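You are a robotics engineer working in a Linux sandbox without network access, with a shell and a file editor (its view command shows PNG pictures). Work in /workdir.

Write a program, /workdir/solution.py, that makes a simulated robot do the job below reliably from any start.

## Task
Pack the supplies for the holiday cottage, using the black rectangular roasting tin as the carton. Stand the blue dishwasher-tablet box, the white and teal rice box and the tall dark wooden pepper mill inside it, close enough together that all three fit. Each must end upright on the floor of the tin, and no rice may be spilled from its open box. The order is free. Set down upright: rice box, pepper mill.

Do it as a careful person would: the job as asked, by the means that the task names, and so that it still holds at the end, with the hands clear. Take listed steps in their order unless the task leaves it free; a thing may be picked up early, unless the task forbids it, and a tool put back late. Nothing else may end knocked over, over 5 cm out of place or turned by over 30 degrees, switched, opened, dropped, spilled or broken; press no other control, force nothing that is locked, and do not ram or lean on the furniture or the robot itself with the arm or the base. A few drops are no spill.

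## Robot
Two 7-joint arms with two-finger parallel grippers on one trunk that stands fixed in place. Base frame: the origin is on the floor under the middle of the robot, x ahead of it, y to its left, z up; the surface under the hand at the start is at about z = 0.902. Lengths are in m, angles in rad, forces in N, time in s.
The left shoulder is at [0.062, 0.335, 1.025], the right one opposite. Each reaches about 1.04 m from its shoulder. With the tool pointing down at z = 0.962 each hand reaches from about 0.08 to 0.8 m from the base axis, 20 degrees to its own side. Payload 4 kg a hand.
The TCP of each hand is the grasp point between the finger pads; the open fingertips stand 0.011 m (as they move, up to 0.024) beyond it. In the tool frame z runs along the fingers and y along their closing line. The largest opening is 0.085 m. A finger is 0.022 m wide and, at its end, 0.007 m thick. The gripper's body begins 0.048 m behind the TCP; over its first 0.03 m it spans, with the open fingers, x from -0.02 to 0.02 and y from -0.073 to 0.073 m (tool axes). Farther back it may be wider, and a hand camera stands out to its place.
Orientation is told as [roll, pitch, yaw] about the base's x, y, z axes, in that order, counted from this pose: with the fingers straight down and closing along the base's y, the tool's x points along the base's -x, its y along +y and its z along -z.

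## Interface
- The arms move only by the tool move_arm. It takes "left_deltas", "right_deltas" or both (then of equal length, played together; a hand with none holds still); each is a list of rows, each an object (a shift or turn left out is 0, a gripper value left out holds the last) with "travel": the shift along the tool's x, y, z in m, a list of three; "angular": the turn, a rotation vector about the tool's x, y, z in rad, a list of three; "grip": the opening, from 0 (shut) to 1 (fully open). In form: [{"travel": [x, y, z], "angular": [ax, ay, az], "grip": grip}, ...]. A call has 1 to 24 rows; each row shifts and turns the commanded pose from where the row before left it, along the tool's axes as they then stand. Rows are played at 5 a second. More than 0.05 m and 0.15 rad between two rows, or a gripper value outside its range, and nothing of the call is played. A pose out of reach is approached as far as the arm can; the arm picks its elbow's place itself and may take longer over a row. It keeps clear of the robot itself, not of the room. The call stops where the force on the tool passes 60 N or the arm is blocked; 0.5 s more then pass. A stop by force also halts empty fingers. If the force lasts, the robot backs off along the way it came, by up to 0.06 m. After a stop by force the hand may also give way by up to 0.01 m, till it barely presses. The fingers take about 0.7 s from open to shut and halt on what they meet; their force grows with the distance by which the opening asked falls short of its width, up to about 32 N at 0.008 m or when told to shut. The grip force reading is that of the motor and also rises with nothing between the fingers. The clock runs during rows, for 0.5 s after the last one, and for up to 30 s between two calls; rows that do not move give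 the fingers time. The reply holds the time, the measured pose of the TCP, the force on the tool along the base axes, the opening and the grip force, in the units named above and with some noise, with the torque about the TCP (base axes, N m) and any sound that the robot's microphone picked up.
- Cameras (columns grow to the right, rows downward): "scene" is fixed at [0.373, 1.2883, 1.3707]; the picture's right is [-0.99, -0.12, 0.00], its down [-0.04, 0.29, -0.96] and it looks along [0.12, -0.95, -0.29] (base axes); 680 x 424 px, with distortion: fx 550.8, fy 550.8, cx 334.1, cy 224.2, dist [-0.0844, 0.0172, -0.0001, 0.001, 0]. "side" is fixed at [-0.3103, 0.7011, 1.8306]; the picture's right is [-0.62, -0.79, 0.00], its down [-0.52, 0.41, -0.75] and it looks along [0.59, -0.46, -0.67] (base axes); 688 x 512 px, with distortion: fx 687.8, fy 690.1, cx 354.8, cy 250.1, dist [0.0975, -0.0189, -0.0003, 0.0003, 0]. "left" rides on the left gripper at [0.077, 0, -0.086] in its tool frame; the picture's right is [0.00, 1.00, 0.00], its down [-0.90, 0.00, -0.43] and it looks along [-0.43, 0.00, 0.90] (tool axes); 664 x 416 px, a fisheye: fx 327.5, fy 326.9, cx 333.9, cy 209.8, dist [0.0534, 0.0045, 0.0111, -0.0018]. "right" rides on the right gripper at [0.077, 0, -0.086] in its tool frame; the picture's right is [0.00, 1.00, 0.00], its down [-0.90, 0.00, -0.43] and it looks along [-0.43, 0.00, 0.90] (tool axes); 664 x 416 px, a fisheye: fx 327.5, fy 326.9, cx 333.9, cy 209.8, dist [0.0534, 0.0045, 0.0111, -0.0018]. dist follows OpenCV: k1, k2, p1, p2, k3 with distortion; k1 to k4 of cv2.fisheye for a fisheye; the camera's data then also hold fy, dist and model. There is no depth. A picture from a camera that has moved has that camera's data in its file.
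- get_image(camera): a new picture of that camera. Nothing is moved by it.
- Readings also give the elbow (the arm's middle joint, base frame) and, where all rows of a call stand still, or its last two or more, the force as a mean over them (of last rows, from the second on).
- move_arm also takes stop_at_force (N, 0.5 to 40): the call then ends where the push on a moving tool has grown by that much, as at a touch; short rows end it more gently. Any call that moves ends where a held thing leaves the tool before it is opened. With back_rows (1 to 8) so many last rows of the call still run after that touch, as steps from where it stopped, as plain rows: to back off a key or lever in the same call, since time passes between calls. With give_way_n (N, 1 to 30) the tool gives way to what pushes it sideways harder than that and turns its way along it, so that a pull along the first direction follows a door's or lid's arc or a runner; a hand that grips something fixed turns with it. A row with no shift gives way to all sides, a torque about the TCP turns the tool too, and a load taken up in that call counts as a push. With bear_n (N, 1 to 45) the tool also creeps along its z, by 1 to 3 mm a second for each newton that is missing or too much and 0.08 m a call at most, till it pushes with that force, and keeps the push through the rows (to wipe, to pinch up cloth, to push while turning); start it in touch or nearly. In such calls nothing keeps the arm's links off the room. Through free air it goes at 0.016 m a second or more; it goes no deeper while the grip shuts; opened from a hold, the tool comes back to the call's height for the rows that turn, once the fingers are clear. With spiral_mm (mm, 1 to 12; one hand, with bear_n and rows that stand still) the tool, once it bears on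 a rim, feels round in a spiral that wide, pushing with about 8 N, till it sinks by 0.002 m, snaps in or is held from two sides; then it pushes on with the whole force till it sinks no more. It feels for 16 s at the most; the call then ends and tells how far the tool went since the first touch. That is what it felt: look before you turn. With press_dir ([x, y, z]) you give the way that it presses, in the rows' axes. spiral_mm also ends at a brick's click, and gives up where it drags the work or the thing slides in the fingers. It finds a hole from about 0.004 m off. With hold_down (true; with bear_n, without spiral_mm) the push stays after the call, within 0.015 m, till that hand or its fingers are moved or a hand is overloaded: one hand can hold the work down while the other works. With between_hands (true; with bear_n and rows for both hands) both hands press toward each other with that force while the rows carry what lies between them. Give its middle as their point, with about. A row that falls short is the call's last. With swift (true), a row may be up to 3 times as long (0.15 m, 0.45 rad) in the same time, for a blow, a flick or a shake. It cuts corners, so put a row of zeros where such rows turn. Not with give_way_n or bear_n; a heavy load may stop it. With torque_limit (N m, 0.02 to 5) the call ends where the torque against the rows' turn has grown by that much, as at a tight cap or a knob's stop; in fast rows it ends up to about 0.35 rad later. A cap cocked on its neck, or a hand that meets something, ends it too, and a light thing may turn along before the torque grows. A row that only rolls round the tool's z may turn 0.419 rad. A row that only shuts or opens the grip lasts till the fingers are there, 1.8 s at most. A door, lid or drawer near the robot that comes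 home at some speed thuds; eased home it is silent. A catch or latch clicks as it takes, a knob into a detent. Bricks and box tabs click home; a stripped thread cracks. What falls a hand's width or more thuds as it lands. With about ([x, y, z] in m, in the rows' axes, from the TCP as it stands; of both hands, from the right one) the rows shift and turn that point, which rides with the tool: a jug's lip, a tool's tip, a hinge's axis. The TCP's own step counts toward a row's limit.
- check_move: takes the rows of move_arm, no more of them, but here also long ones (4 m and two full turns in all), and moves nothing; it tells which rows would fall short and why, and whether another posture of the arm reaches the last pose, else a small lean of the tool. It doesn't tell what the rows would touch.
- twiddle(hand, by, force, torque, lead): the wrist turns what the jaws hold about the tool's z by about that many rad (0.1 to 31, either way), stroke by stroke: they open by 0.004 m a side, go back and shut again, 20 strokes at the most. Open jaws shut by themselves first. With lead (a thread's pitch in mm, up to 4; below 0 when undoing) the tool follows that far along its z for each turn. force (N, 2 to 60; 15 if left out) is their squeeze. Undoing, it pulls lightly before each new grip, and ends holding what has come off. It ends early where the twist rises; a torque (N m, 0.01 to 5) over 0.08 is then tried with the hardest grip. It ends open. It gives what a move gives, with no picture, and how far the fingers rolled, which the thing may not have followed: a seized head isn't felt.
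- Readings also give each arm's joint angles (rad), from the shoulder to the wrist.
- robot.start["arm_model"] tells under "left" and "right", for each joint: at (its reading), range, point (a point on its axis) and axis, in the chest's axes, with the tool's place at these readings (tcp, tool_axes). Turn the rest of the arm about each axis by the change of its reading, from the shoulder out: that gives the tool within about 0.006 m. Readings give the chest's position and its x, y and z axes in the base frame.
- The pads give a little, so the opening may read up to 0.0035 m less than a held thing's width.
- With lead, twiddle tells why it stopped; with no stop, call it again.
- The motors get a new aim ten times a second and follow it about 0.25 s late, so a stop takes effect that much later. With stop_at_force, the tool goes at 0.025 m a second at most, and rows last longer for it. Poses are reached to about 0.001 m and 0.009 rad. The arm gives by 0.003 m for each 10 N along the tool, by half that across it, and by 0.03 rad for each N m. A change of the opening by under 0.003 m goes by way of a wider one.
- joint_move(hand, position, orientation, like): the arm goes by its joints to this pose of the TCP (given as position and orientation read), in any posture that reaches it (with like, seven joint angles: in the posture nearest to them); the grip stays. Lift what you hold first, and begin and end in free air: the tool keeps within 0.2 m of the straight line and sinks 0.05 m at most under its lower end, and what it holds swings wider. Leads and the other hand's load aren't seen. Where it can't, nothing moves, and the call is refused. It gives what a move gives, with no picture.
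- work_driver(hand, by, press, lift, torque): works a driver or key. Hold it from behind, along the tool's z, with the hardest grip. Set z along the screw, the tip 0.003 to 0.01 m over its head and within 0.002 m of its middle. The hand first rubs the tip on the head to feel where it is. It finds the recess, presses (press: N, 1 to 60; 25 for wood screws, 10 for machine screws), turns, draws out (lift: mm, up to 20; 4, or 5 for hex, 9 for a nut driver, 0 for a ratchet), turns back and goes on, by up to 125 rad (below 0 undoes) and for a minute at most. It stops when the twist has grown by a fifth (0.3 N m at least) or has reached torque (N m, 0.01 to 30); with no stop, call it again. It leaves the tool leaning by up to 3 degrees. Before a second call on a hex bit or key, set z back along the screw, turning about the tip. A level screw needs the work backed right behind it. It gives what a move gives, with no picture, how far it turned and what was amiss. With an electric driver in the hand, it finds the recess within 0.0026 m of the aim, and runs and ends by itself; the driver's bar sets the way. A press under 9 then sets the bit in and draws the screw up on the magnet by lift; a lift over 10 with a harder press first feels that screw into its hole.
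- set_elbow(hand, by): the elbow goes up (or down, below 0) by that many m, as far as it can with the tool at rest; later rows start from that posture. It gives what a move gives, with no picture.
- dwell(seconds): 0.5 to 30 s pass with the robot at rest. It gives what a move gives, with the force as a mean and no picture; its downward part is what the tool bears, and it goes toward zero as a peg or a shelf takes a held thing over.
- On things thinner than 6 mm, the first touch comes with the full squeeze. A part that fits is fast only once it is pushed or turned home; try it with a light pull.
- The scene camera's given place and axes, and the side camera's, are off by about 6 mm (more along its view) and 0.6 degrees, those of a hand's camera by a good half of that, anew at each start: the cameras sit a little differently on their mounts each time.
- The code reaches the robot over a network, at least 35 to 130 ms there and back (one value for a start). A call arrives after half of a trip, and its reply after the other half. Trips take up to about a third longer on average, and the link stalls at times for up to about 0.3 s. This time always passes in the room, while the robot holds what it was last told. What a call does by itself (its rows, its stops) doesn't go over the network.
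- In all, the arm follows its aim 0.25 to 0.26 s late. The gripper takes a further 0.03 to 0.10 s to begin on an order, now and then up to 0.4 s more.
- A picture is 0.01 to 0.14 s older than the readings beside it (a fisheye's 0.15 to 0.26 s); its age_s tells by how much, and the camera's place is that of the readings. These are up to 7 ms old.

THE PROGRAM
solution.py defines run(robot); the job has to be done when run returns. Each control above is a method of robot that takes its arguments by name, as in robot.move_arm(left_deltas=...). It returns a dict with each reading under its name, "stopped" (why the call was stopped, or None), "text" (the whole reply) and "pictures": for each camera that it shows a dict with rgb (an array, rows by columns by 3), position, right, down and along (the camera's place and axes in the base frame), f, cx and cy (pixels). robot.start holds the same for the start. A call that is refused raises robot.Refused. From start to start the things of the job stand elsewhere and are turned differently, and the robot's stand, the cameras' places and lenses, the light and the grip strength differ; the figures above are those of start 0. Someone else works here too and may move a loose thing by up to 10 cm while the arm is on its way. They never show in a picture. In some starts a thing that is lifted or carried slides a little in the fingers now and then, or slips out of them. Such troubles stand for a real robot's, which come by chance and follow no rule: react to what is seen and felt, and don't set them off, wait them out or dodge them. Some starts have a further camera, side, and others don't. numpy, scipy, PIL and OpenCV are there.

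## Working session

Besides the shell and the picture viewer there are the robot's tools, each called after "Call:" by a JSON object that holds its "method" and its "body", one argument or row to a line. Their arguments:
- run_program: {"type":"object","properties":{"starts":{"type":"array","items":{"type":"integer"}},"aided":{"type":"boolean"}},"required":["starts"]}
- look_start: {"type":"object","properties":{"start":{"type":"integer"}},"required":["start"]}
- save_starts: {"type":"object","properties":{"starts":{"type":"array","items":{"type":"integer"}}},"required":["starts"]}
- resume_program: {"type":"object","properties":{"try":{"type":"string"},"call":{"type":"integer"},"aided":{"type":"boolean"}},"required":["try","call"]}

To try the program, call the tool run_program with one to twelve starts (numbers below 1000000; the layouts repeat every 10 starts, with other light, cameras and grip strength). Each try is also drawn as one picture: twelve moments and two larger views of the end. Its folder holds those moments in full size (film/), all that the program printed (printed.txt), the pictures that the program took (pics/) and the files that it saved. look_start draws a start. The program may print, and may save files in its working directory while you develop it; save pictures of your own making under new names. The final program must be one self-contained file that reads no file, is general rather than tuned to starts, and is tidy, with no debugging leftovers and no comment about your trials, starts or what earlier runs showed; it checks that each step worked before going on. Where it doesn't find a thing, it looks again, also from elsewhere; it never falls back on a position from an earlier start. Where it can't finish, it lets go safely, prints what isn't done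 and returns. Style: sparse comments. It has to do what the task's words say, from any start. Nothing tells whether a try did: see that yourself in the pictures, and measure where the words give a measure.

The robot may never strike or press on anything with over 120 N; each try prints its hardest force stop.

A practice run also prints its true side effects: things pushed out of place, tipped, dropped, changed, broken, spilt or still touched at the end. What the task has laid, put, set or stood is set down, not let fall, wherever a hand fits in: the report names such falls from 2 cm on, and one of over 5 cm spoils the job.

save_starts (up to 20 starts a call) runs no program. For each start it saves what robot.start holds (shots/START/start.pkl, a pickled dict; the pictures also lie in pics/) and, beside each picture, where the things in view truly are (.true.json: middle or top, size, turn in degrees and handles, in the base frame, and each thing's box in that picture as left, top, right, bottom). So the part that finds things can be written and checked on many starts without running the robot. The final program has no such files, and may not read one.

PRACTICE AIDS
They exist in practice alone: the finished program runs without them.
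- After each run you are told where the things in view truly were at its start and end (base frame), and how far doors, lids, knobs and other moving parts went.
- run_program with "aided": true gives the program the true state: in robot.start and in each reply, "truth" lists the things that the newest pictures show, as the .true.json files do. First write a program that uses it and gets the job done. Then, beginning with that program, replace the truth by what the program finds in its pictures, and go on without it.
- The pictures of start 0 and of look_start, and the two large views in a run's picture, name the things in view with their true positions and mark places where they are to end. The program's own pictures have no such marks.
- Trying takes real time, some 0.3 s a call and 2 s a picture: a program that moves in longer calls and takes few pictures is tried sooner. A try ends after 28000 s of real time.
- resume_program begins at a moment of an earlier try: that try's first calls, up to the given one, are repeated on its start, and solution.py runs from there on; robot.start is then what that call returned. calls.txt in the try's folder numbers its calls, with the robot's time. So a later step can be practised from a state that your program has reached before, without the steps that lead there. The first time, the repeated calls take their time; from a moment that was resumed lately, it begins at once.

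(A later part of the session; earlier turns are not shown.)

Call:
{"method": "run_program", "body": {
  "starts": [7710,7721,7732,7743,7754,7765,7776,7787,7798,7809]
}}

```text
start 7710: the program ran to its end; ended at 486 s after 224 calls; force stops 0; side effects: none; picture: runs/024_start7710/film.png
truly, at the start (base frame, m): dishwasher tablet box middle [0.613, -0.297, 0.992], turned 101.0 degrees; roasting tin top [0.43, 0.39, 0.908], turned 0.0 degrees; fragrant rice box middle [0.478, -0.226, 0.989], turned 12.0 degrees; pepper mill middle [0.772, 0.431, 0.981], turned -90.0 degrees; roasting tin middle [0.43, 0.39, 0.936], turned 0.0 degrees; tap spout middle [0.714, -0.16, 1.16], turned to -0.0 degrees (shut 0.0, open 40.0); teaspoon middle [0.45, 0.535, 0.911], turned 5.0 degrees; mug middle [0.42, 0.62, 0.951], turned 110.0 degrees; soap dispenser pump middle [0.59, 0.58, 1.062], slid to -0.0 (shut 0.0, open 0.013); table spoon middle [0.701, 0.343, 0.99], turned 129.0 degrees; small whisk middle [0.701, 0.332, 1.004], turned -69.0 degrees; washing-up liquid cap middle [0.685, 0.515, 1.12], turned -55.0 degrees; soap dispenser middle [0.59, 0.57, 0.972], turned -90.0 degrees; tap lever middle [0.731, -0.141, 1.01], turned to 0.0 degrees (shut 0.0, open 30.0)
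truly, at the end (base frame, m): dishwasher tablet box middle [0.461, 0.358, 0.995], turned -180.0 degrees; roasting tin top [0.43, 0.39, 0.908], turned 0.0 degrees; fragrant rice box middle [0.339, 0.39, 0.993], turned 90.0 degrees; pepper mill middle [0.487, 0.439, 0.985], turned -172.0 degrees; pepper mill head middle [0.487, 0.439, 1.091], turned to -0.6 degrees (shut 0.0, open 360.0); tap spout middle [0.714, -0.16, 1.16], turned to -0.0 degrees (shut 0.0, open 40.0); washing-up liquid cap middle [0.685, 0.515, 1.12], turned -55.0 degrees; small whisk middle [0.701, 0.332, 1.004], turned -69.0 degrees; dishwasher tablet middle [0.445, 0.358, 0.932], turned -180.0 degrees; dishwasher tablet middle [0.477, 0.358, 0.932], turned -180.0 degrees; dishwasher tablet middle [0.413, 0.358, 0.932], turned -180.0 degrees; table spoon middle [0.701, 0.343, 0.99], turned 129.0 degrees; dishwasher tablet middle [0.508, 0.358, 0.932], turned -180.0 degrees; roasting tin middle [0.43, 0.39, 0.936], turned 0.0 degrees; soap dispenser pump middle [0.59, 0.58, 1.062], slid to -0.0 (shut 0.0, open 0.013); bowl scraper middle [0.726, 0.318, 0.997], turned -64.0 degrees
truly, parts that move: tap spout turns from 0 (shut) to 40 (open) degrees: -0 at the start, -0 to -0 on the way, -0 at the end; soap dispenser pump slides from 0 (shut) to 13 (open) mm: -0 at the start, -0 to -0 on the way, -0 at the end; tap lever turns from 0 (shut) to 30 (open) degrees: 0 at the start, 0 to 0 on the way, 0 at the end; pepper mill head turns from 0 (shut) to 360 (open) degrees: -0 at the start, -0.7 to -0 on the way, -0.6 at the end; cup shelf turns from 85 (shut) to 0 (open) degrees: -0 at the start, -0 to -0 on the way, -0 at the end; spray bottle trigger turns from 0 (shut) to 20 (open) degrees: -0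 at the start, -0 to -0 on the way, -0 at the end; dish rack wing turns from 72 (shut) to 0 (open) degrees: -0 at the start, -0 to -0 on the way, -0 at the end; tap heat collar turns from 0 (shut) to 70 (open) degrees: 0 at the start, 0 to 0 on the way, 0 at the end
The rice box has slid in the fingers and is taken afresh.
The pepper mill has slid in the fingers and is taken afresh.
All three stand in the tin.

start 7721: the program ran to its end; ended at 435 s after 197 calls; force stops 0; side effects: none; picture: runs/024_start7721/film.png
truly, at the start (base frame, m): dishwasher tablet box middle [0.69, -0.259, 0.992], turned -90.0 degrees; roasting tin top [0.53, 0.44, 0.908], turned 0.0 degrees; fragrant rice box middle [0.58, -0.302, 0.99], turned 168.0 degrees; pepper mill middle [0.872, 0.481, 0.981], turned -90.0 degrees; roasting tin middle [0.53, 0.44, 0.936], turned 0.0 degrees; teaspoon middle [0.55, 0.585, 0.911], turned 5.0 degrees; mug middle [0.52, 0.67, 0.951], turned 110.0 degrees; soap dispenser pump middle [0.69, 0.63, 1.062], slid to -0.0 (shut 0.0, open 0.013); table spoon middle [0.801, 0.393, 0.99], turned 129.0 degrees; small whisk middle [0.801, 0.382, 1.004], turned -69.0 degrees; washing-up liquid cap middle [0.785, 0.565, 1.12], turned -55.0 degrees; soap dispenser middle [0.69, 0.62, 0.972], turned -90.0 degrees; tap spout middle [0.814, -0.11, 1.16], turned to -0.0 degrees (shut 0.0, open 40.0)
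truly, at the end (base frame, m): dishwasher tablet box middle [0.557, 0.41, 0.995], turned -1.0 degrees; roasting tin top [0.53, 0.44, 0.908], turned 0.0 degrees; fragrant rice box middle [0.44, 0.441, 0.993], turned 90.0 degrees; pepper mill middle [0.59, 0.482, 0.985], turned -178.0 degrees; pepper mill head middle [0.59, 0.482, 1.091], turned to -0.2 degrees (shut 0.0, open 360.0); dishwasher tablet middle [0.542, 0.41, 0.932], turned -1.0 degrees; dishwasher tablet middle [0.573, 0.41, 0.932], turned -1.0 degrees; roasting tin middle [0.53, 0.44, 0.936], turned 0.0 degrees; dishwasher tablet middle [0.605, 0.41, 0.932], turned -1.0 degrees; small whisk middle [0.801, 0.382, 1.004], turned -69.0 degrees; table spoon middle [0.801, 0.393, 0.99], turned 129.0 degrees; dish rack wing middle [0.726, -0.551, 1.04], turned to -0.0 degrees (shut 72.0, open 0.0); cup shelf middle [0.729, -0.418, 0.965], turned to -0.0 degrees (shut 85.0, open 0.0); dish rack middle [0.721, -0.569, 1.049], turned -90.0 degrees; washing-up liquid cap middle [0.785, 0.565, 1.12], turned -55.0 degrees; soap dispenser pump middle [0.69, 0.63, 1.062], slid to -0.0 (shut 0.0, open 0.013)
truly, parts that move: soap dispenser pump slides from 0 (shut) to 13 (open) mm: -0 at the start, -0 to -0 on the way, -0 at the end; tap spout turns from 0 (shut) to 40 (open) degrees: -0 at the start, -0 to -0 on the way, -0 at the end; dish rack wing turns from 72 (shut) to 0 (open) degrees: -0 at the start, -0 to -0 on the way, -0 at the end; cup shelf turns from 85 (shut) to 0 (open) degrees: -0 at the start, -0 to -0 on the way, -0 at the end; pepper mill head turns from 0 (shut) to 360 (open) degrees: -0 at the start, -0.2 to -0 on the way, -0.2 at the end; tap lever turns from 0 (shut) to 30 (open) degrees: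 0 at the start, 0 to 0 on the way, 0 at the end; tap heat collar turns from 0 (shut) to 70 (open) degrees: 0 at the start, 0 to 0 on the way, 0 at the end; spray bottle trigger turns from 0 (shut) to 20 (open) degrees: -0 at the start, -0 to -0 on the way, -0 at the end
The rice box has slid in the fingers and is taken afresh.
All three stand in the tin.

start 7732: the program ran to its end; ended at 386 s after 173 calls; force stops 0; side effects: none; picture: runs/024_start7732/film.png
truly, at the start (base frame, m): dishwasher tablet box middle [0.642, -0.328, 0.992], turned -142.0 degrees; roasting tin top [0.48, 0.39, 0.908], turned 0.0 degrees; fragrant rice box middle [0.501, -0.344, 0.99], turned -81.0 degrees; pepper mill middle [0.822, 0.431, 0.981], turned -90.0 degrees; roasting tin middle [0.48, 0.39, 0.936], turned 0.0 degrees; sink plug middle [0.525, -0.08, 0.751], turned -90.0 degrees; teaspoon middle [0.5, 0.535, 0.911], turned 5.0 degrees; mug middle [0.47, 0.62, 0.951], turned 110.0 degrees; table spoon middle [0.751, 0.343, 0.99], turned 129.0 degrees; tap spout middle [0.764, -0.16, 1.16], turned to -0.0 degrees (shut 0.0, open 40.0); small whisk middle [0.751, 0.332, 1.004], turned -69.0 degrees; soap dispenser pump middle [0.64, 0.58, 1.062], slid to -0.0 (shut 0.0, open 0.013); tap lever middle [0.781, -0.141, 1.01], turned to 0.0 degrees (shut 0.0, open 30.0); dishwasher tablet middle [0.629, -0.339, 0.929], turned -142.0 degrees; dishwasher tablet middle [0.655, -0.319, 0.929], turned -142.0 degrees; dishwasher tablet middle [0.68, -0.3, 0.928], turned -142.0 degrees
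truly, at the end (base frame, m): dishwasher tablet box middle [0.508, 0.361, 0.995], turned 0.0 degrees; roasting tin top [0.48, 0.39, 0.908], turned 0.0 degrees; fragrant rice box middle [0.392, 0.391, 0.993], turned -89.0 degrees; pepper mill middle [0.539, 0.438, 0.985], turned -173.0 degrees; pepper mill head middle [0.539, 0.438, 1.091], turned to 0.0 degrees (shut 0.0, open 360.0); dishwasher tablet middle [0.46, 0.361, 0.932], turned 0.0 degrees; dishwasher tablet middle [0.492, 0.36, 0.932], turned 0.0 degrees; dishwasher tablet middle [0.524, 0.36, 0.932], turned 0.0 degrees; roasting tin middle [0.48, 0.39, 0.936], turned 0.0 degrees; dishwasher tablet middle [0.556, 0.36, 0.932], turned 0.0 degrees; washing-up liquid cap middle [0.735, 0.515, 1.12], turned -55.0 degrees; small whisk middle [0.751, 0.332, 1.004], turned -69.0 degrees; tap spout middle [0.764, -0.16, 1.16], turned to -0.0 degrees (shut 0.0, open 40.0); soap dispenser pump middle [0.64, 0.58, 1.062], slid to -0.0 (shut 0.0, open 0.013); table spoon middle [0.751, 0.343, 0.99], turned 129.0 degrees; cup shelf middle [0.679, -0.468, 0.965], turned to -0.0 degrees (shut 85.0, open 0.0)
truly, parts that move: tap spout turns from 0 (shut) to 40 (open) degrees: -0 at the start, -0 to -0 on the way, -0 at the end; soap dispenser pump slides from 0 (shut) to 13 (open) mm: -0 at the start, -0 to -0 on the way, -0 at the end; tap lever turns from 0 (shut) to 30 (open) degrees: 0 at the start, 0 to 0 on the way, 0 at the end; pepper mill head turns from 0 (shut) to 360 (open) degrees: -0 at the start, -0 to -0 on the way, 0 at the end; cup shelf turns from 85 (shut) to 0 (open) degrees: -0 at the start, -0 to -0 on the way, -0 at the end; dish rack wing turns from 72 (shut) to 0 (open) degrees: -0 at the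 start, -0 to -0 on the way, -0 at the end; spray bottle trigger turns from 0 (shut) to 20 (open) degrees: -0 at the start, -0 to -0 on the way, -0 at the end; tap heat collar turns from 0 (shut) to 70 (open) degrees: 0 at the start, 0 to 0 on the way, 0 at the end
All three stand in the tin.

start 7743: the program ran to its end; ended at 424 s after 193 calls; force stops 0; side effects: none; picture: runs/024_start7743/film.png
truly, at the start (base frame, m): dishwasher tablet box middle [0.601, -0.28, 0.992], turned -112.0 degrees; roasting tin top [0.48, 0.39, 0.908], turned 0.0 degrees; fragrant rice box middle [0.49, -0.327, 0.99], turned -90.0 degrees; pepper mill middle [0.822, 0.431, 0.981], turned -90.0 degrees; roasting tin middle [0.48, 0.39, 0.936], turned 0.0 degrees; soap dispenser pump middle [0.64, 0.58, 1.062], slid to -0.0 (shut 0.0, open 0.013); teaspoon middle [0.5, 0.535, 0.911], turned 5.0 degrees; mug middle [0.47, 0.62, 0.951], turned 110.0 degrees; soap dispenser middle [0.64, 0.57, 0.972], turned -90.0 degrees; washing-up liquid cap middle [0.735, 0.515, 1.12], turned -55.0 degrees; washing-up liquid middle [0.735, 0.515, 1.015], turned -55.0 degrees; table spoon middle [0.751, 0.343, 0.99], turned 129.0 degrees; small whisk middle [0.751, 0.332, 1.004], turned -69.0 degrees; fork middle [0.766, 0.368, 0.984], turned -38.0 degrees; bowl scraper middle [0.776, 0.318, 0.997], turned -64.0 degrees; coffee spoon middle [0.782, 0.352, 0.961], turned 115.0 degrees
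truly, at the end (base frame, m): dishwasher tablet box middle [0.507, 0.361, 0.995], turned 0.0 degrees; roasting tin top [0.48, 0.39, 0.908], turned 0.0 degrees; fragrant rice box middle [0.391, 0.391, 0.993], turned -90.0 degrees; pepper mill middle [0.543, 0.43, 0.985], turned -173.0 degrees; pepper mill head middle [0.543, 0.43, 1.091], turned to -0.0 degrees (shut 0.0, open 360.0); dishwasher tablet middle [0.459, 0.36, 0.932], turned 0.0 degrees; dishwasher tablet middle [0.491, 0.361, 0.932], turned 0.0 degrees; dishwasher tablet middle [0.523, 0.361, 0.932], turned 0.0 degrees; roasting tin middle [0.48, 0.39, 0.936], turned 0.0 degrees; dishwasher tablet middle [0.459, 0.36, 0.918], turned 0.0 degrees; dishwasher tablet middle [0.555, 0.36, 0.932], turned 0.0 degrees; dishwasher tablet middle [0.491, 0.361, 0.918], turned 0.0 degrees; dishwasher tablet middle [0.523, 0.361, 0.918], turned 0.0 degrees; washing-up liquid cap middle [0.735, 0.515, 1.12], turned -55.0 degrees; small whisk middle [0.751, 0.332, 1.004], turned -69.0 degrees; soap dispenser pump middle [0.64, 0.58, 1.062], slid to -0.0 (shut 0.0, open 0.013)
truly, parts that move: soap dispenser pump slides from 0 (shut) to 13 (open) mm: -0 at the start, -0 to -0 on the way, -0 at the end; pepper mill head turns from 0 (shut) to 360 (open) degrees: -0 at the start, -0 to -0 on the way, -0 at the end; tap spout turns from 0 (shut) to 40 (open) degrees: -0 at the start, -0 to -0 on the way, -0 at the end; cup shelf turns from 85 (shut) to 0 (open) degrees: -0 at the start, -0 to -0 on the way, -0 at the end; spray bottle trigger turns from 0 (shut) to 20 (open) degrees: -0 at the start, -0 to -0 on the way, -0 at the end; dish rack wing turns from 72 (shut) to 0 (open) degrees: -0 at the start, -0 to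 -0 on the way, -0 at the end; tap lever turns from 0 (shut) to 30 (open) degrees: 0 at the start, 0 to 0 on the way, 0 at the end; tap heat collar turns from 0 (shut) to 70 (open) degrees: 0 at the start, 0 to 0 on the way, 0 at the end
All three stand in the tin.

start 7754: the program ran to its end; ended at 394 s after 179 calls; force stops 0; side effects: none; picture: runs/024_start7754/film.png
truly, at the start (base frame, m): dishwasher tablet box middle [0.559, -0.276, 0.992], turned 76.0 degrees; roasting tin top [0.43, 0.44, 0.908], turned 0.0 degrees; fragrant rice box middle [0.44, -0.277, 0.99], turned -90.0 degrees; pepper mill middle [0.772, 0.481, 0.981], turned -90.0 degrees; roasting tin middle [0.43, 0.44, 0.936], turned 0.0 degrees; soap dispenser pump middle [0.59, 0.63, 1.062], slid to -0.0 (shut 0.0, open 0.013); teaspoon middle [0.45, 0.585, 0.911], turned 5.0 degrees; table spoon middle [0.701, 0.393, 0.99], turned 129.0 degrees; small whisk middle [0.701, 0.382, 1.004], turned -69.0 degrees; washing-up liquid cap middle [0.685, 0.565, 1.12], turned -55.0 degrees; mug middle [0.42, 0.67, 0.951], turned 110.0 degrees; soap dispenser middle [0.59, 0.62, 0.972], turned -90.0 degrees; washing-up liquid middle [0.685, 0.565, 1.015], turned -55.0 degrees; fork middle [0.716, 0.418, 0.984], turned -38.0 degrees; bowl scraper middle [0.726, 0.368, 0.997], turned -64.0 degrees; coffee spoon middle [0.732, 0.402, 0.961], turned 115.0 degrees
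truly, at the end (base frame, m): dishwasher tablet box middle [0.461, 0.41, 0.995], turned 180.0 degrees; roasting tin top [0.43, 0.44, 0.908], turned 0.0 degrees; fragrant rice box middle [0.341, 0.442, 0.993], turned -90.0 degrees; pepper mill middle [0.491, 0.48, 0.985], turned -173.0 degrees; pepper mill head middle [0.491, 0.48, 1.091], turned to -0.0 degrees (shut 0.0, open 360.0); small whisk middle [0.701, 0.382, 1.004], turned -69.0 degrees; table spoon middle [0.701, 0.393, 0.99], turned 129.0 degrees; dishwasher tablet middle [0.445, 0.41, 0.932], turned 180.0 degrees; dishwasher tablet middle [0.477, 0.409, 0.932], turned 180.0 degrees; dishwasher tablet middle [0.413, 0.41, 0.932], turned 180.0 degrees; dishwasher tablet middle [0.509, 0.409, 0.932], turned 180.0 degrees; tap spout middle [0.714, -0.11, 1.16], turned to -0.0 degrees (shut 0.0, open 40.0); dishwasher tablet middle [0.445, 0.409, 0.918], turned 180.0 degrees; roasting tin middle [0.43, 0.44, 0.936], turned 0.0 degrees; dishwasher tablet middle [0.477, 0.409, 0.918], turned 180.0 degrees; dish rack wing middle [0.626, -0.551, 1.04], turned to -0.0 degrees (shut 72.0, open 0.0)
truly, parts that move: soap dispenser pump slides from 0 (shut) to 13 (open) mm: -0 at the start, -0 to -0 on the way, -0 at the end; pepper mill head turns from 0 (shut) to 360 (open) degrees: -0 at the start, -0 to -0 on the way, -0 at the end; tap spout turns from 0 (shut) to 40 (open) degrees: -0 at the start, -0 to -0 on the way, -0 at the end; dish rack wing turns from 72 (shut) to 0 (open) degrees: -0 at the start, -0 to -0 on the way, -0 at the end; cup shelf turns from 85 (shut) to 0 (open) degrees: -0 at the start, -0 to -0 on the way, -0 at the end; spray bottle trigger turns from 0 (shut) to 20 (open) degrees: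 -0 at the start, -0 to -0 on the way, -0 at the end; tap lever turns from 0 (shut) to 30 (open) degrees: 0 at the start, 0 to 0 on the way, 0 at the end; tap heat collar turns from 0 (shut) to 70 (open) degrees: 0 at the start, 0 to 0 on the way, 0 at the end
All three stand in the tin.

start 7765: the program ran to its end; ended at 525 s after 248 calls; force stops 0; side effects: none; picture: runs/024_start7765/film.png
truly, at the start (base frame, m): dishwasher tablet box middle [0.56, -0.233, 0.991], turned -13.0 degrees; roasting tin top [0.43, 0.39, 0.908], turned 0.0 degrees; fragrant rice box middle [0.506, -0.355, 0.99], turned 1.0 degrees; pepper mill middle [0.772, 0.431, 0.981], turned -90.0 degrees; roasting tin middle [0.43, 0.39, 0.936], turned 0.0 degrees; table spoon middle [0.701, 0.343, 0.99], turned 129.0 degrees; tap spout middle [0.714, -0.16, 1.16], turned to -0.0 degrees (shut 0.0, open 40.0); small whisk middle [0.701, 0.332, 1.004], turned -69.0 degrees; sink plug middle [0.475, -0.08, 0.751], turned -90.0 degrees; tap lever middle [0.731, -0.141, 1.01], turned to 0.0 degrees (shut 0.0, open 30.0); teaspoon middle [0.45, 0.535, 0.911], turned 5.0 degrees; soap dispenser pump middle [0.59, 0.58, 1.062], slid to -0.0 (shut 0.0, open 0.013); washing-up liquid cap middle [0.685, 0.515, 1.12], turned -55.0 degrees; bowl scraper middle [0.726, 0.318, 0.997], turned -64.0 degrees; tap heat collar middle [0.731, -0.172, 0.975], turned to 0.0 degrees (shut 0.0, open 70.0); mug middle [0.42, 0.62, 0.951], turned 110.0 degrees
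truly, at the end (base frame, m): dishwasher tablet box middle [0.458, 0.358, 0.995], turned 0.0 degrees; roasting tin top [0.43, 0.39, 0.908], turned 0.0 degrees; fragrant rice box middle [0.342, 0.394, 0.993], turned 90.0 degrees; pepper mill middle [0.49, 0.432, 0.985], turned -167.0 degrees; pepper mill head middle [0.49, 0.432, 1.091], turned to -0.0 degrees (shut 0.0, open 360.0); washing-up liquid cap middle [0.685, 0.515, 1.12], turned -55.0 degrees; small whisk middle [0.701, 0.332, 1.004], turned -69.0 degrees; tap spout middle [0.714, -0.16, 1.16], turned to -0.0 degrees (shut 0.0, open 40.0); dishwasher tablet middle [0.443, 0.358, 0.932], turned 0.0 degrees; dishwasher tablet middle [0.474, 0.359, 0.932], turned 0.0 degrees; dishwasher tablet middle [0.412, 0.357, 0.932], turned 1.0 degrees; table spoon middle [0.701, 0.343, 0.99], turned 129.0 degrees; dishwasher tablet middle [0.508, 0.361, 0.932], turned 1.0 degrees; roasting tin middle [0.43, 0.39, 0.936], turned 0.0 degrees; soap dispenser pump middle [0.59, 0.58, 1.062], slid to -0.0 (shut 0.0, open 0.013); dishwasher tablet middle [0.507, 0.359, 0.918], turned 1.0 degrees
truly, parts that move: tap spout turns from 0 (shut) to 40 (open) degrees: -0 at the start, -0 to -0 on the way, -0 at the end; tap lever turns from 0 (shut) to 30 (open) degrees: 0 at the start, 0 to 0 on the way, 0 at the end; soap dispenser pump slides from 0 (shut) to 13 (open) mm: -0 at the start, -0 to -0 on the way, -0 at the end; tap heat collar turns from 0 (shut) to 70 (open) degrees: 0 at the start, 0 to 0 on the way, 0 at the end; pepper mill head turns from 0 (shut) to 360 (open) degrees: -0 at the start, -0 to -0 on the way, -0 at the end; cup shelf turns from 85 (shut) to 0 (open) degrees: -0 at the start, -0 to -0 on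 the way, -0 at the end; spray bottle trigger turns from 0 (shut) to 20 (open) degrees: -0 at the start, -0 to -0 on the way, -0 at the end; dish rack wing turns from 72 (shut) to 0 (open) degrees: -0 at the start, -0 to -0 on the way, -0 at the end
The rice box has slid in the fingers and is taken afresh.
The tablet box has slid in the fingers and is taken afresh.
The pepper mill has slid in the fingers and is taken afresh.
All three stand in the tin.

start 7776: the program ran to its end; ended at 432 s after 199 calls; force stops 0; side effects: none; picture: runs/024_start7776/film.png
truly, at the start (base frame, m): dishwasher tablet box middle [0.529, -0.242, 0.992], turned -98.0 degrees; roasting tin top [0.43, 0.44, 0.908], turned 0.0 degrees; fragrant rice box middle [0.44, -0.277, 0.99], turned -90.0 degrees; pepper mill middle [0.772, 0.481, 0.981], turned -90.0 degrees; roasting tin middle [0.43, 0.44, 0.936], turned 0.0 degrees; soap dispenser pump middle [0.59, 0.63, 1.062], slid to -0.0 (shut 0.0, open 0.013); dishwasher tablet middle [0.535, -0.196, 0.928], turned -98.0 degrees; tap spout middle [0.714, -0.11, 1.16], turned to -0.0 degrees (shut 0.0, open 40.0); dishwasher tablet middle [0.535, -0.196, 0.914], turned -98.0 degrees; teaspoon middle [0.45, 0.585, 0.911], turned 5.0 degrees; mug middle [0.42, 0.67, 0.951], turned 110.0 degrees; dishwasher tablet middle [0.531, -0.227, 0.928], turned -98.0 degrees; washing-up liquid cap middle [0.685, 0.565, 1.12], turned -55.0 degrees; dishwasher tablet middle [0.531, -0.227, 0.914], turned -98.0 degrees; small whisk middle [0.701, 0.382, 1.004], turned -69.0 degrees; table spoon middle [0.701, 0.393, 0.99], turned 129.0 degrees
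truly, at the end (base frame, m): dishwasher tablet box middle [0.457, 0.409, 0.995], turned 0.0 degrees; roasting tin top [0.43, 0.44, 0.908], turned 0.0 degrees; fragrant rice box middle [0.339, 0.439, 0.993], turned -90.0 degrees; pepper mill middle [0.488, 0.483, 0.985], turned -167.0 degrees; pepper mill head middle [0.488, 0.483, 1.091], turned to -0.0 degrees (shut 0.0, open 360.0); small whisk middle [0.701, 0.382, 1.004], turned -69.0 degrees; table spoon middle [0.701, 0.393, 0.99], turned 129.0 degrees; dishwasher tablet middle [0.441, 0.409, 0.932], turned 0.0 degrees; dishwasher tablet middle [0.473, 0.409, 0.932], turned 0.0 degrees; dishwasher tablet middle [0.41, 0.409, 0.932], turned 0.0 degrees; dishwasher tablet middle [0.505, 0.409, 0.932], turned 0.0 degrees; tap spout middle [0.714, -0.11, 1.16], turned to -0.0 degrees (shut 0.0, open 40.0); dishwasher tablet middle [0.441, 0.409, 0.918], turned 0.0 degrees; roasting tin middle [0.43, 0.44, 0.936], turned 0.0 degrees; dishwasher tablet middle [0.473, 0.409, 0.918], turned 0.0 degrees; washing-up liquid cap middle [0.685, 0.565, 1.12], turned -55.0 degrees
truly, parts that move: soap dispenser pump slides from 0 (shut) to 13 (open) mm: -0 at the start, -0 to -0 on the way, -0 at the end; tap spout turns from 0 (shut) to 40 (open) degrees: -0 at the start, -0 to -0 on the way, -0 at the end; dish rack wing turns from 72 (shut) to 0 (open) degrees: -0 at the start, -0 to -0 on the way, -0 at the end; cup shelf turns from 85 (shut) to 0 (open) degrees: -0 at the start, -0 to -0 on the way, -0 at the end; pepper mill head turns from 0 (shut) to 360 (open) degrees: -0 at the start, -0 to -0 on the way, -0 at the end; spray bottle trigger turns from 0 (shut) to 20 (open) degrees: -0 at the start, -0 to -0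 on the way, -0 at the end; tap lever turns from 0 (shut) to 30 (open) degrees: 0 at the start, 0 to 0 on the way, 0 at the end; tap heat collar turns from 0 (shut) to 70 (open) degrees: 0 at the start, 0 to 0 on the way, 0 at the end
The rice box has slid in the fingers and is taken afresh.
All three stand in the tin.

start 7787: the program ran to its end; ended at 399 s after 178 calls; force stops 0; side effects: none; picture: runs/024_start7787/film.png
truly, at the start (base frame, m): dishwasher tablet box middle [0.647, -0.3, 0.992], turned 0.0 degrees; roasting tin top [0.444, 0.413, 0.908], turned 9.0 degrees; fragrant rice box middle [0.49, -0.277, 0.99], turned -90.0 degrees; pepper mill middle [0.822, 0.481, 0.981], turned -90.0 degrees; roasting tin middle [0.444, 0.413, 0.936], turned 9.0 degrees; table spoon middle [0.751, 0.393, 0.99], turned 129.0 degrees; small whisk middle [0.751, 0.382, 1.004], turned -69.0 degrees; teaspoon middle [0.5, 0.585, 0.911], turned 5.0 degrees; soap dispenser pump middle [0.64, 0.63, 1.062], slid to -0.0 (shut 0.0, open 0.013); mug middle [0.47, 0.67, 0.951], turned 110.0 degrees; washing-up liquid cap middle [0.735, 0.565, 1.12], turned -55.0 degrees; bowl scraper middle [0.776, 0.368, 0.997], turned -64.0 degrees; fork middle [0.766, 0.418, 0.984], turned -38.0 degrees; soap dispenser middle [0.64, 0.62, 0.972], turned -90.0 degrees; coffee spoon middle [0.782, 0.402, 0.961], turned 115.0 degrees; tap spout middle [0.764, -0.11, 1.16], turned to -0.0 degrees (shut 0.0, open 40.0)
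truly, at the end (base frame, m): dishwasher tablet box middle [0.481, 0.387, 0.995], turned -171.0 degrees; roasting tin top [0.444, 0.413, 0.908], turned 9.0 degrees; fragrant rice box middle [0.356, 0.4, 0.993], turned -81.0 degrees; pepper mill middle [0.495, 0.469, 0.985], turned -164.0 degrees; pepper mill head middle [0.495, 0.469, 1.091], turned to 0.0 degrees (shut 0.0, open 360.0); dishwasher tablet middle [0.433, 0.379, 0.932], turned -171.0 degrees; dishwasher tablet middle [0.465, 0.384, 0.932], turned -171.0 degrees; dishwasher tablet middle [0.496, 0.39, 0.932], turned -171.0 degrees; dishwasher tablet middle [0.528, 0.395, 0.932], turned -171.0 degrees; roasting tin middle [0.444, 0.413, 0.936], turned 9.0 degrees; small whisk middle [0.751, 0.382, 1.004], turned -69.0 degrees; table spoon middle [0.751, 0.393, 0.99], turned 129.0 degrees; dish rack wing middle [0.676, -0.551, 1.04], turned to -0.0 degrees (shut 72.0, open 0.0); cup shelf middle [0.679, -0.418, 0.965], turned to -0.0 degrees (shut 85.0, open 0.0); washing-up liquid cap middle [0.735, 0.565, 1.12], turned -55.0 degrees; dish rack middle [0.671, -0.569, 1.049], turned -90.0 degrees
truly, parts that move: soap dispenser pump slides from 0 (shut) to 13 (open) mm: -0 at the start, -0 to -0 on the way, -0 at the end; tap spout turns from 0 (shut) to 40 (open) degrees: -0 at the start, -0 to -0 on the way, -0 at the end; pepper mill head turns from 0 (shut) to 360 (open) degrees: -0 at the start, -0 to -0 on the way, 0 at the end; dish rack wing turns from 72 (shut) to 0 (open) degrees: -0 at the start, -0 to -0 on the way, -0 at the end; cup shelf turns from 85 (shut) to 0 (open) degrees: -0 at the start, -0 to -0 on the way, -0 at the end; spray bottle trigger turns from 0 (shut) to 20 (open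) degrees: -0 at the start, -0 to -0 on the way, -0 at the end; tap lever turns from 0 (shut) to 30 (open) degrees: 0 at the start, 0 to 0 on the way, 0 at the end; tap heat collar turns from 0 (shut) to 70 (open) degrees: 0 at the start, 0 to 0 on the way, 0 at the end
All three stand in the tin.

start 7798: the program ran to its end; ended at 466 s after 220 calls; force stops 0; side effects: none; picture: runs/024_start7798/film.png
truly, at the start (base frame, m): dishwasher tablet box middle [0.609, -0.252, 0.991], turned -13.0 degrees; roasting tin top [0.48, 0.39, 0.908], turned 0.0 degrees; fragrant rice box middle [0.49, -0.327, 0.99], turned -90.0 degrees; pepper mill middle [0.822, 0.431, 0.981], turned -90.0 degrees; roasting tin middle [0.48, 0.39, 0.936], turned 0.0 degrees; dishwasher tablet middle [0.593, -0.249, 0.928], turned -13.0 degrees; dishwasher tablet middle [0.625, -0.257, 0.928], turned -13.0 degrees; teaspoon middle [0.5, 0.535, 0.911], turned 5.0 degrees; dishwasher tablet middle [0.656, -0.264, 0.928], turned -13.0 degrees; tap spout middle [0.764, -0.16, 1.16], turned to -0.0 degrees (shut 0.0, open 40.0); mug middle [0.47, 0.62, 0.951], turned 110.0 degrees; soap dispenser pump middle [0.64, 0.58, 1.062], slid to -0.0 (shut 0.0, open 0.013); table spoon middle [0.751, 0.343, 0.99], turned 129.0 degrees; small whisk middle [0.751, 0.332, 1.004], turned -69.0 degrees; tap lever middle [0.781, -0.141, 1.01], turned to 0.0 degrees (shut 0.0, open 30.0); washing-up liquid cap middle [0.735, 0.515, 1.12], turned -55.0 degrees
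truly, at the end (base frame, m): dishwasher tablet box middle [0.509, 0.36, 0.995], turned 0.0 degrees; roasting tin top [0.48, 0.39, 0.908], turned 0.0 degrees; fragrant rice box middle [0.393, 0.39, 0.993], turned -90.0 degrees; pepper mill middle [0.54, 0.431, 0.985], turned -165.0 degrees; pepper mill head middle [0.54, 0.431, 1.091], turned to 0.0 degrees (shut 0.0, open 360.0); dishwasher tablet middle [0.46, 0.359, 0.932], turned 0.0 degrees; dishwasher tablet middle [0.492, 0.36, 0.932], turned 0.0 degrees; dishwasher tablet middle [0.524, 0.36, 0.932], turned 0.0 degrees; roasting tin middle [0.48, 0.39, 0.936], turned 0.0 degrees; dishwasher tablet middle [0.556, 0.36, 0.932], turned 0.0 degrees; washing-up liquid cap middle [0.735, 0.515, 1.12], turned -55.0 degrees; small whisk middle [0.751, 0.332, 1.004], turned -69.0 degrees; tap spout middle [0.764, -0.16, 1.16], turned to -0.0 degrees (shut 0.0, open 40.0); soap dispenser pump middle [0.64, 0.58, 1.062], slid to -0.0 (shut 0.0, open 0.013); table spoon middle [0.751, 0.343, 0.99], turned 129.0 degrees; cup shelf middle [0.679, -0.468, 0.965], turned to -0.0 degrees (shut 85.0, open 0.0)
truly, parts that move: tap spout turns from 0 (shut) to 40 (open) degrees: -0 at the start, -0 to -0 on the way, -0 at the end; soap dispenser pump slides from 0 (shut) to 13 (open) mm: -0 at the start, -0 to -0 on the way, -0 at the end; tap lever turns from 0 (shut) to 30 (open) degrees: 0 at the start, 0 to 0 on the way, 0 at the end; tap heat collar turns from 0 (shut) to 70 (open) degrees: 0 at the start, 0 to 0 on the way, 0 at the end; cup shelf turns from 85 (shut) to 0 (open) degrees: -0 at the start, -0 to -0 on the way, -0 at the end; dish rack wing turns from 72 (shut) to 0 (open) degrees: -0 at the start,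 -0 to -0 on the way, -0 at the end; spray bottle trigger turns from 0 (shut) to 20 (open) degrees: -0 at the start, -0 to -0 on the way, -0 at the end; pepper mill head turns from 0 (shut) to 360 (open) degrees: -0 at the start, -0.5 to -0 on the way, 0 at the end
The rice box has slid in the fingers and is taken afresh.
The rice box has slipped out of the fingers.
All three stand in the tin.

start 7809: the program ran to its end; ended at 389 s after 174 calls; force stops 0; side effects: none; picture: runs/024_start7809/film.png
truly, at the start (base frame, m): dishwasher tablet box middle [0.699, -0.339, 0.992], turned 153.0 degrees; roasting tin top [0.53, 0.39, 0.908], turned 0.0 degrees; fragrant rice box middle [0.54, -0.327, 0.99], turned -90.0 degrees; pepper mill middle [0.872, 0.431, 0.981], turned -90.0 degrees; roasting tin middle [0.53, 0.39, 0.936], turned 0.0 degrees; teaspoon middle [0.55, 0.535, 0.911], turned 5.0 degrees; mug middle [0.52, 0.62, 0.951], turned 110.0 degrees; table spoon middle [0.801, 0.343, 0.99], turned 129.0 degrees; small whisk middle [0.801, 0.332, 1.004], turned -69.0 degrees
truly, at the end (base frame, m): dishwasher tablet box middle [0.561, 0.358, 0.995], turned -180.0 degrees; roasting tin top [0.53, 0.39, 0.908], turned 0.0 degrees; fragrant rice box middle [0.441, 0.392, 0.993], turned -90.0 degrees; pepper mill middle [0.588, 0.431, 0.985], turned -173.0 degrees; pepper mill head middle [0.588, 0.431, 1.091], turned to -0.0 degrees (shut 0.0, open 360.0); dishwasher tablet middle [0.513, 0.357, 0.932], turned -180.0 degrees; dishwasher tablet middle [0.545, 0.358, 0.932], turned -180.0 degrees; roasting tin middle [0.53, 0.39, 0.936], turned 0.0 degrees; dishwasher tablet middle [0.577, 0.358, 0.932], turned -180.0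 degrees; dishwasher tablet middle [0.609, 0.358, 0.932], turned -180.0 degrees; soap dispenser pump middle [0.69, 0.58, 1.062], slid to -0.0 (shut 0.0, open 0.013); washing-up liquid cap middle [0.785, 0.515, 1.12], turned -55.0 degrees; small whisk middle [0.801, 0.332, 1.004], turned -69.0 degrees; table spoon middle [0.801, 0.343, 0.99], turned 129.0 degrees; tap spout middle [0.814, -0.16, 1.16], turned to -0.0 degrees (shut 0.0, open 40.0); teaspoon middle [0.55, 0.535, 0.911], turned 5.0 degrees
truly, parts that move: soap dispenser pump slides from 0 (shut) to 13 (open) mm: -0 at the start, -0 to -0 on the way, -0 at the end; tap spout turns from 0 (shut) to 40 (open) degrees: -0 at the start, -0 to -0 on the way, -0 at the end; cup shelf turns from 85 (shut) to 0 (open) degrees: -0 at the start, -0 to -0 on the way, -0 at the end; dish rack wing turns from 72 (shut) to 0 (open) degrees: -0 at the start, -0 to -0 on the way, -0 at the end; spray bottle trigger turns from 0 (shut) to 20 (open) degrees: -0 at the start, -0 to -0 on the way, -0 at the end; pepper mill head turns from 0 (shut) to 360 (open) degrees: -0 at the start, -0 to -0 on the way, -0 at the end; tap lever turns from 0 (shut) to 30 (open) degrees: 0 at the start, 0 to 0 on the way, 0 at the end; tap heat collar turns from 0 (shut) to 70 (open) degrees: 0 at the start, 0 to 0 on the way, 0 at the end
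All three stand in the tin.
```

```bash
cd /workdir && md5sum solution.py main_v5.py && ls runs | tail -15 && ls runs/024_start7743 && cat runs/024_start7743/printed.txt | tail -30
```

```text
12ef82d3394fe6e7c52ff22bee7b0207  solution.py
12ef82d3394fe6e7c52ff22bee7b0207  main_v5.py
023_start4565
023_start4576
023_start4587
023_start4598
023_start4609
024_start7710
024_start7721
024_start7732
024_start7743
024_start7754
024_start7765
024_start7776
024_start7787
024_start7798
024_start7809
calls.txt
film
film.png
pics
printed.txt
solution.py
All three stand in the tin.
```

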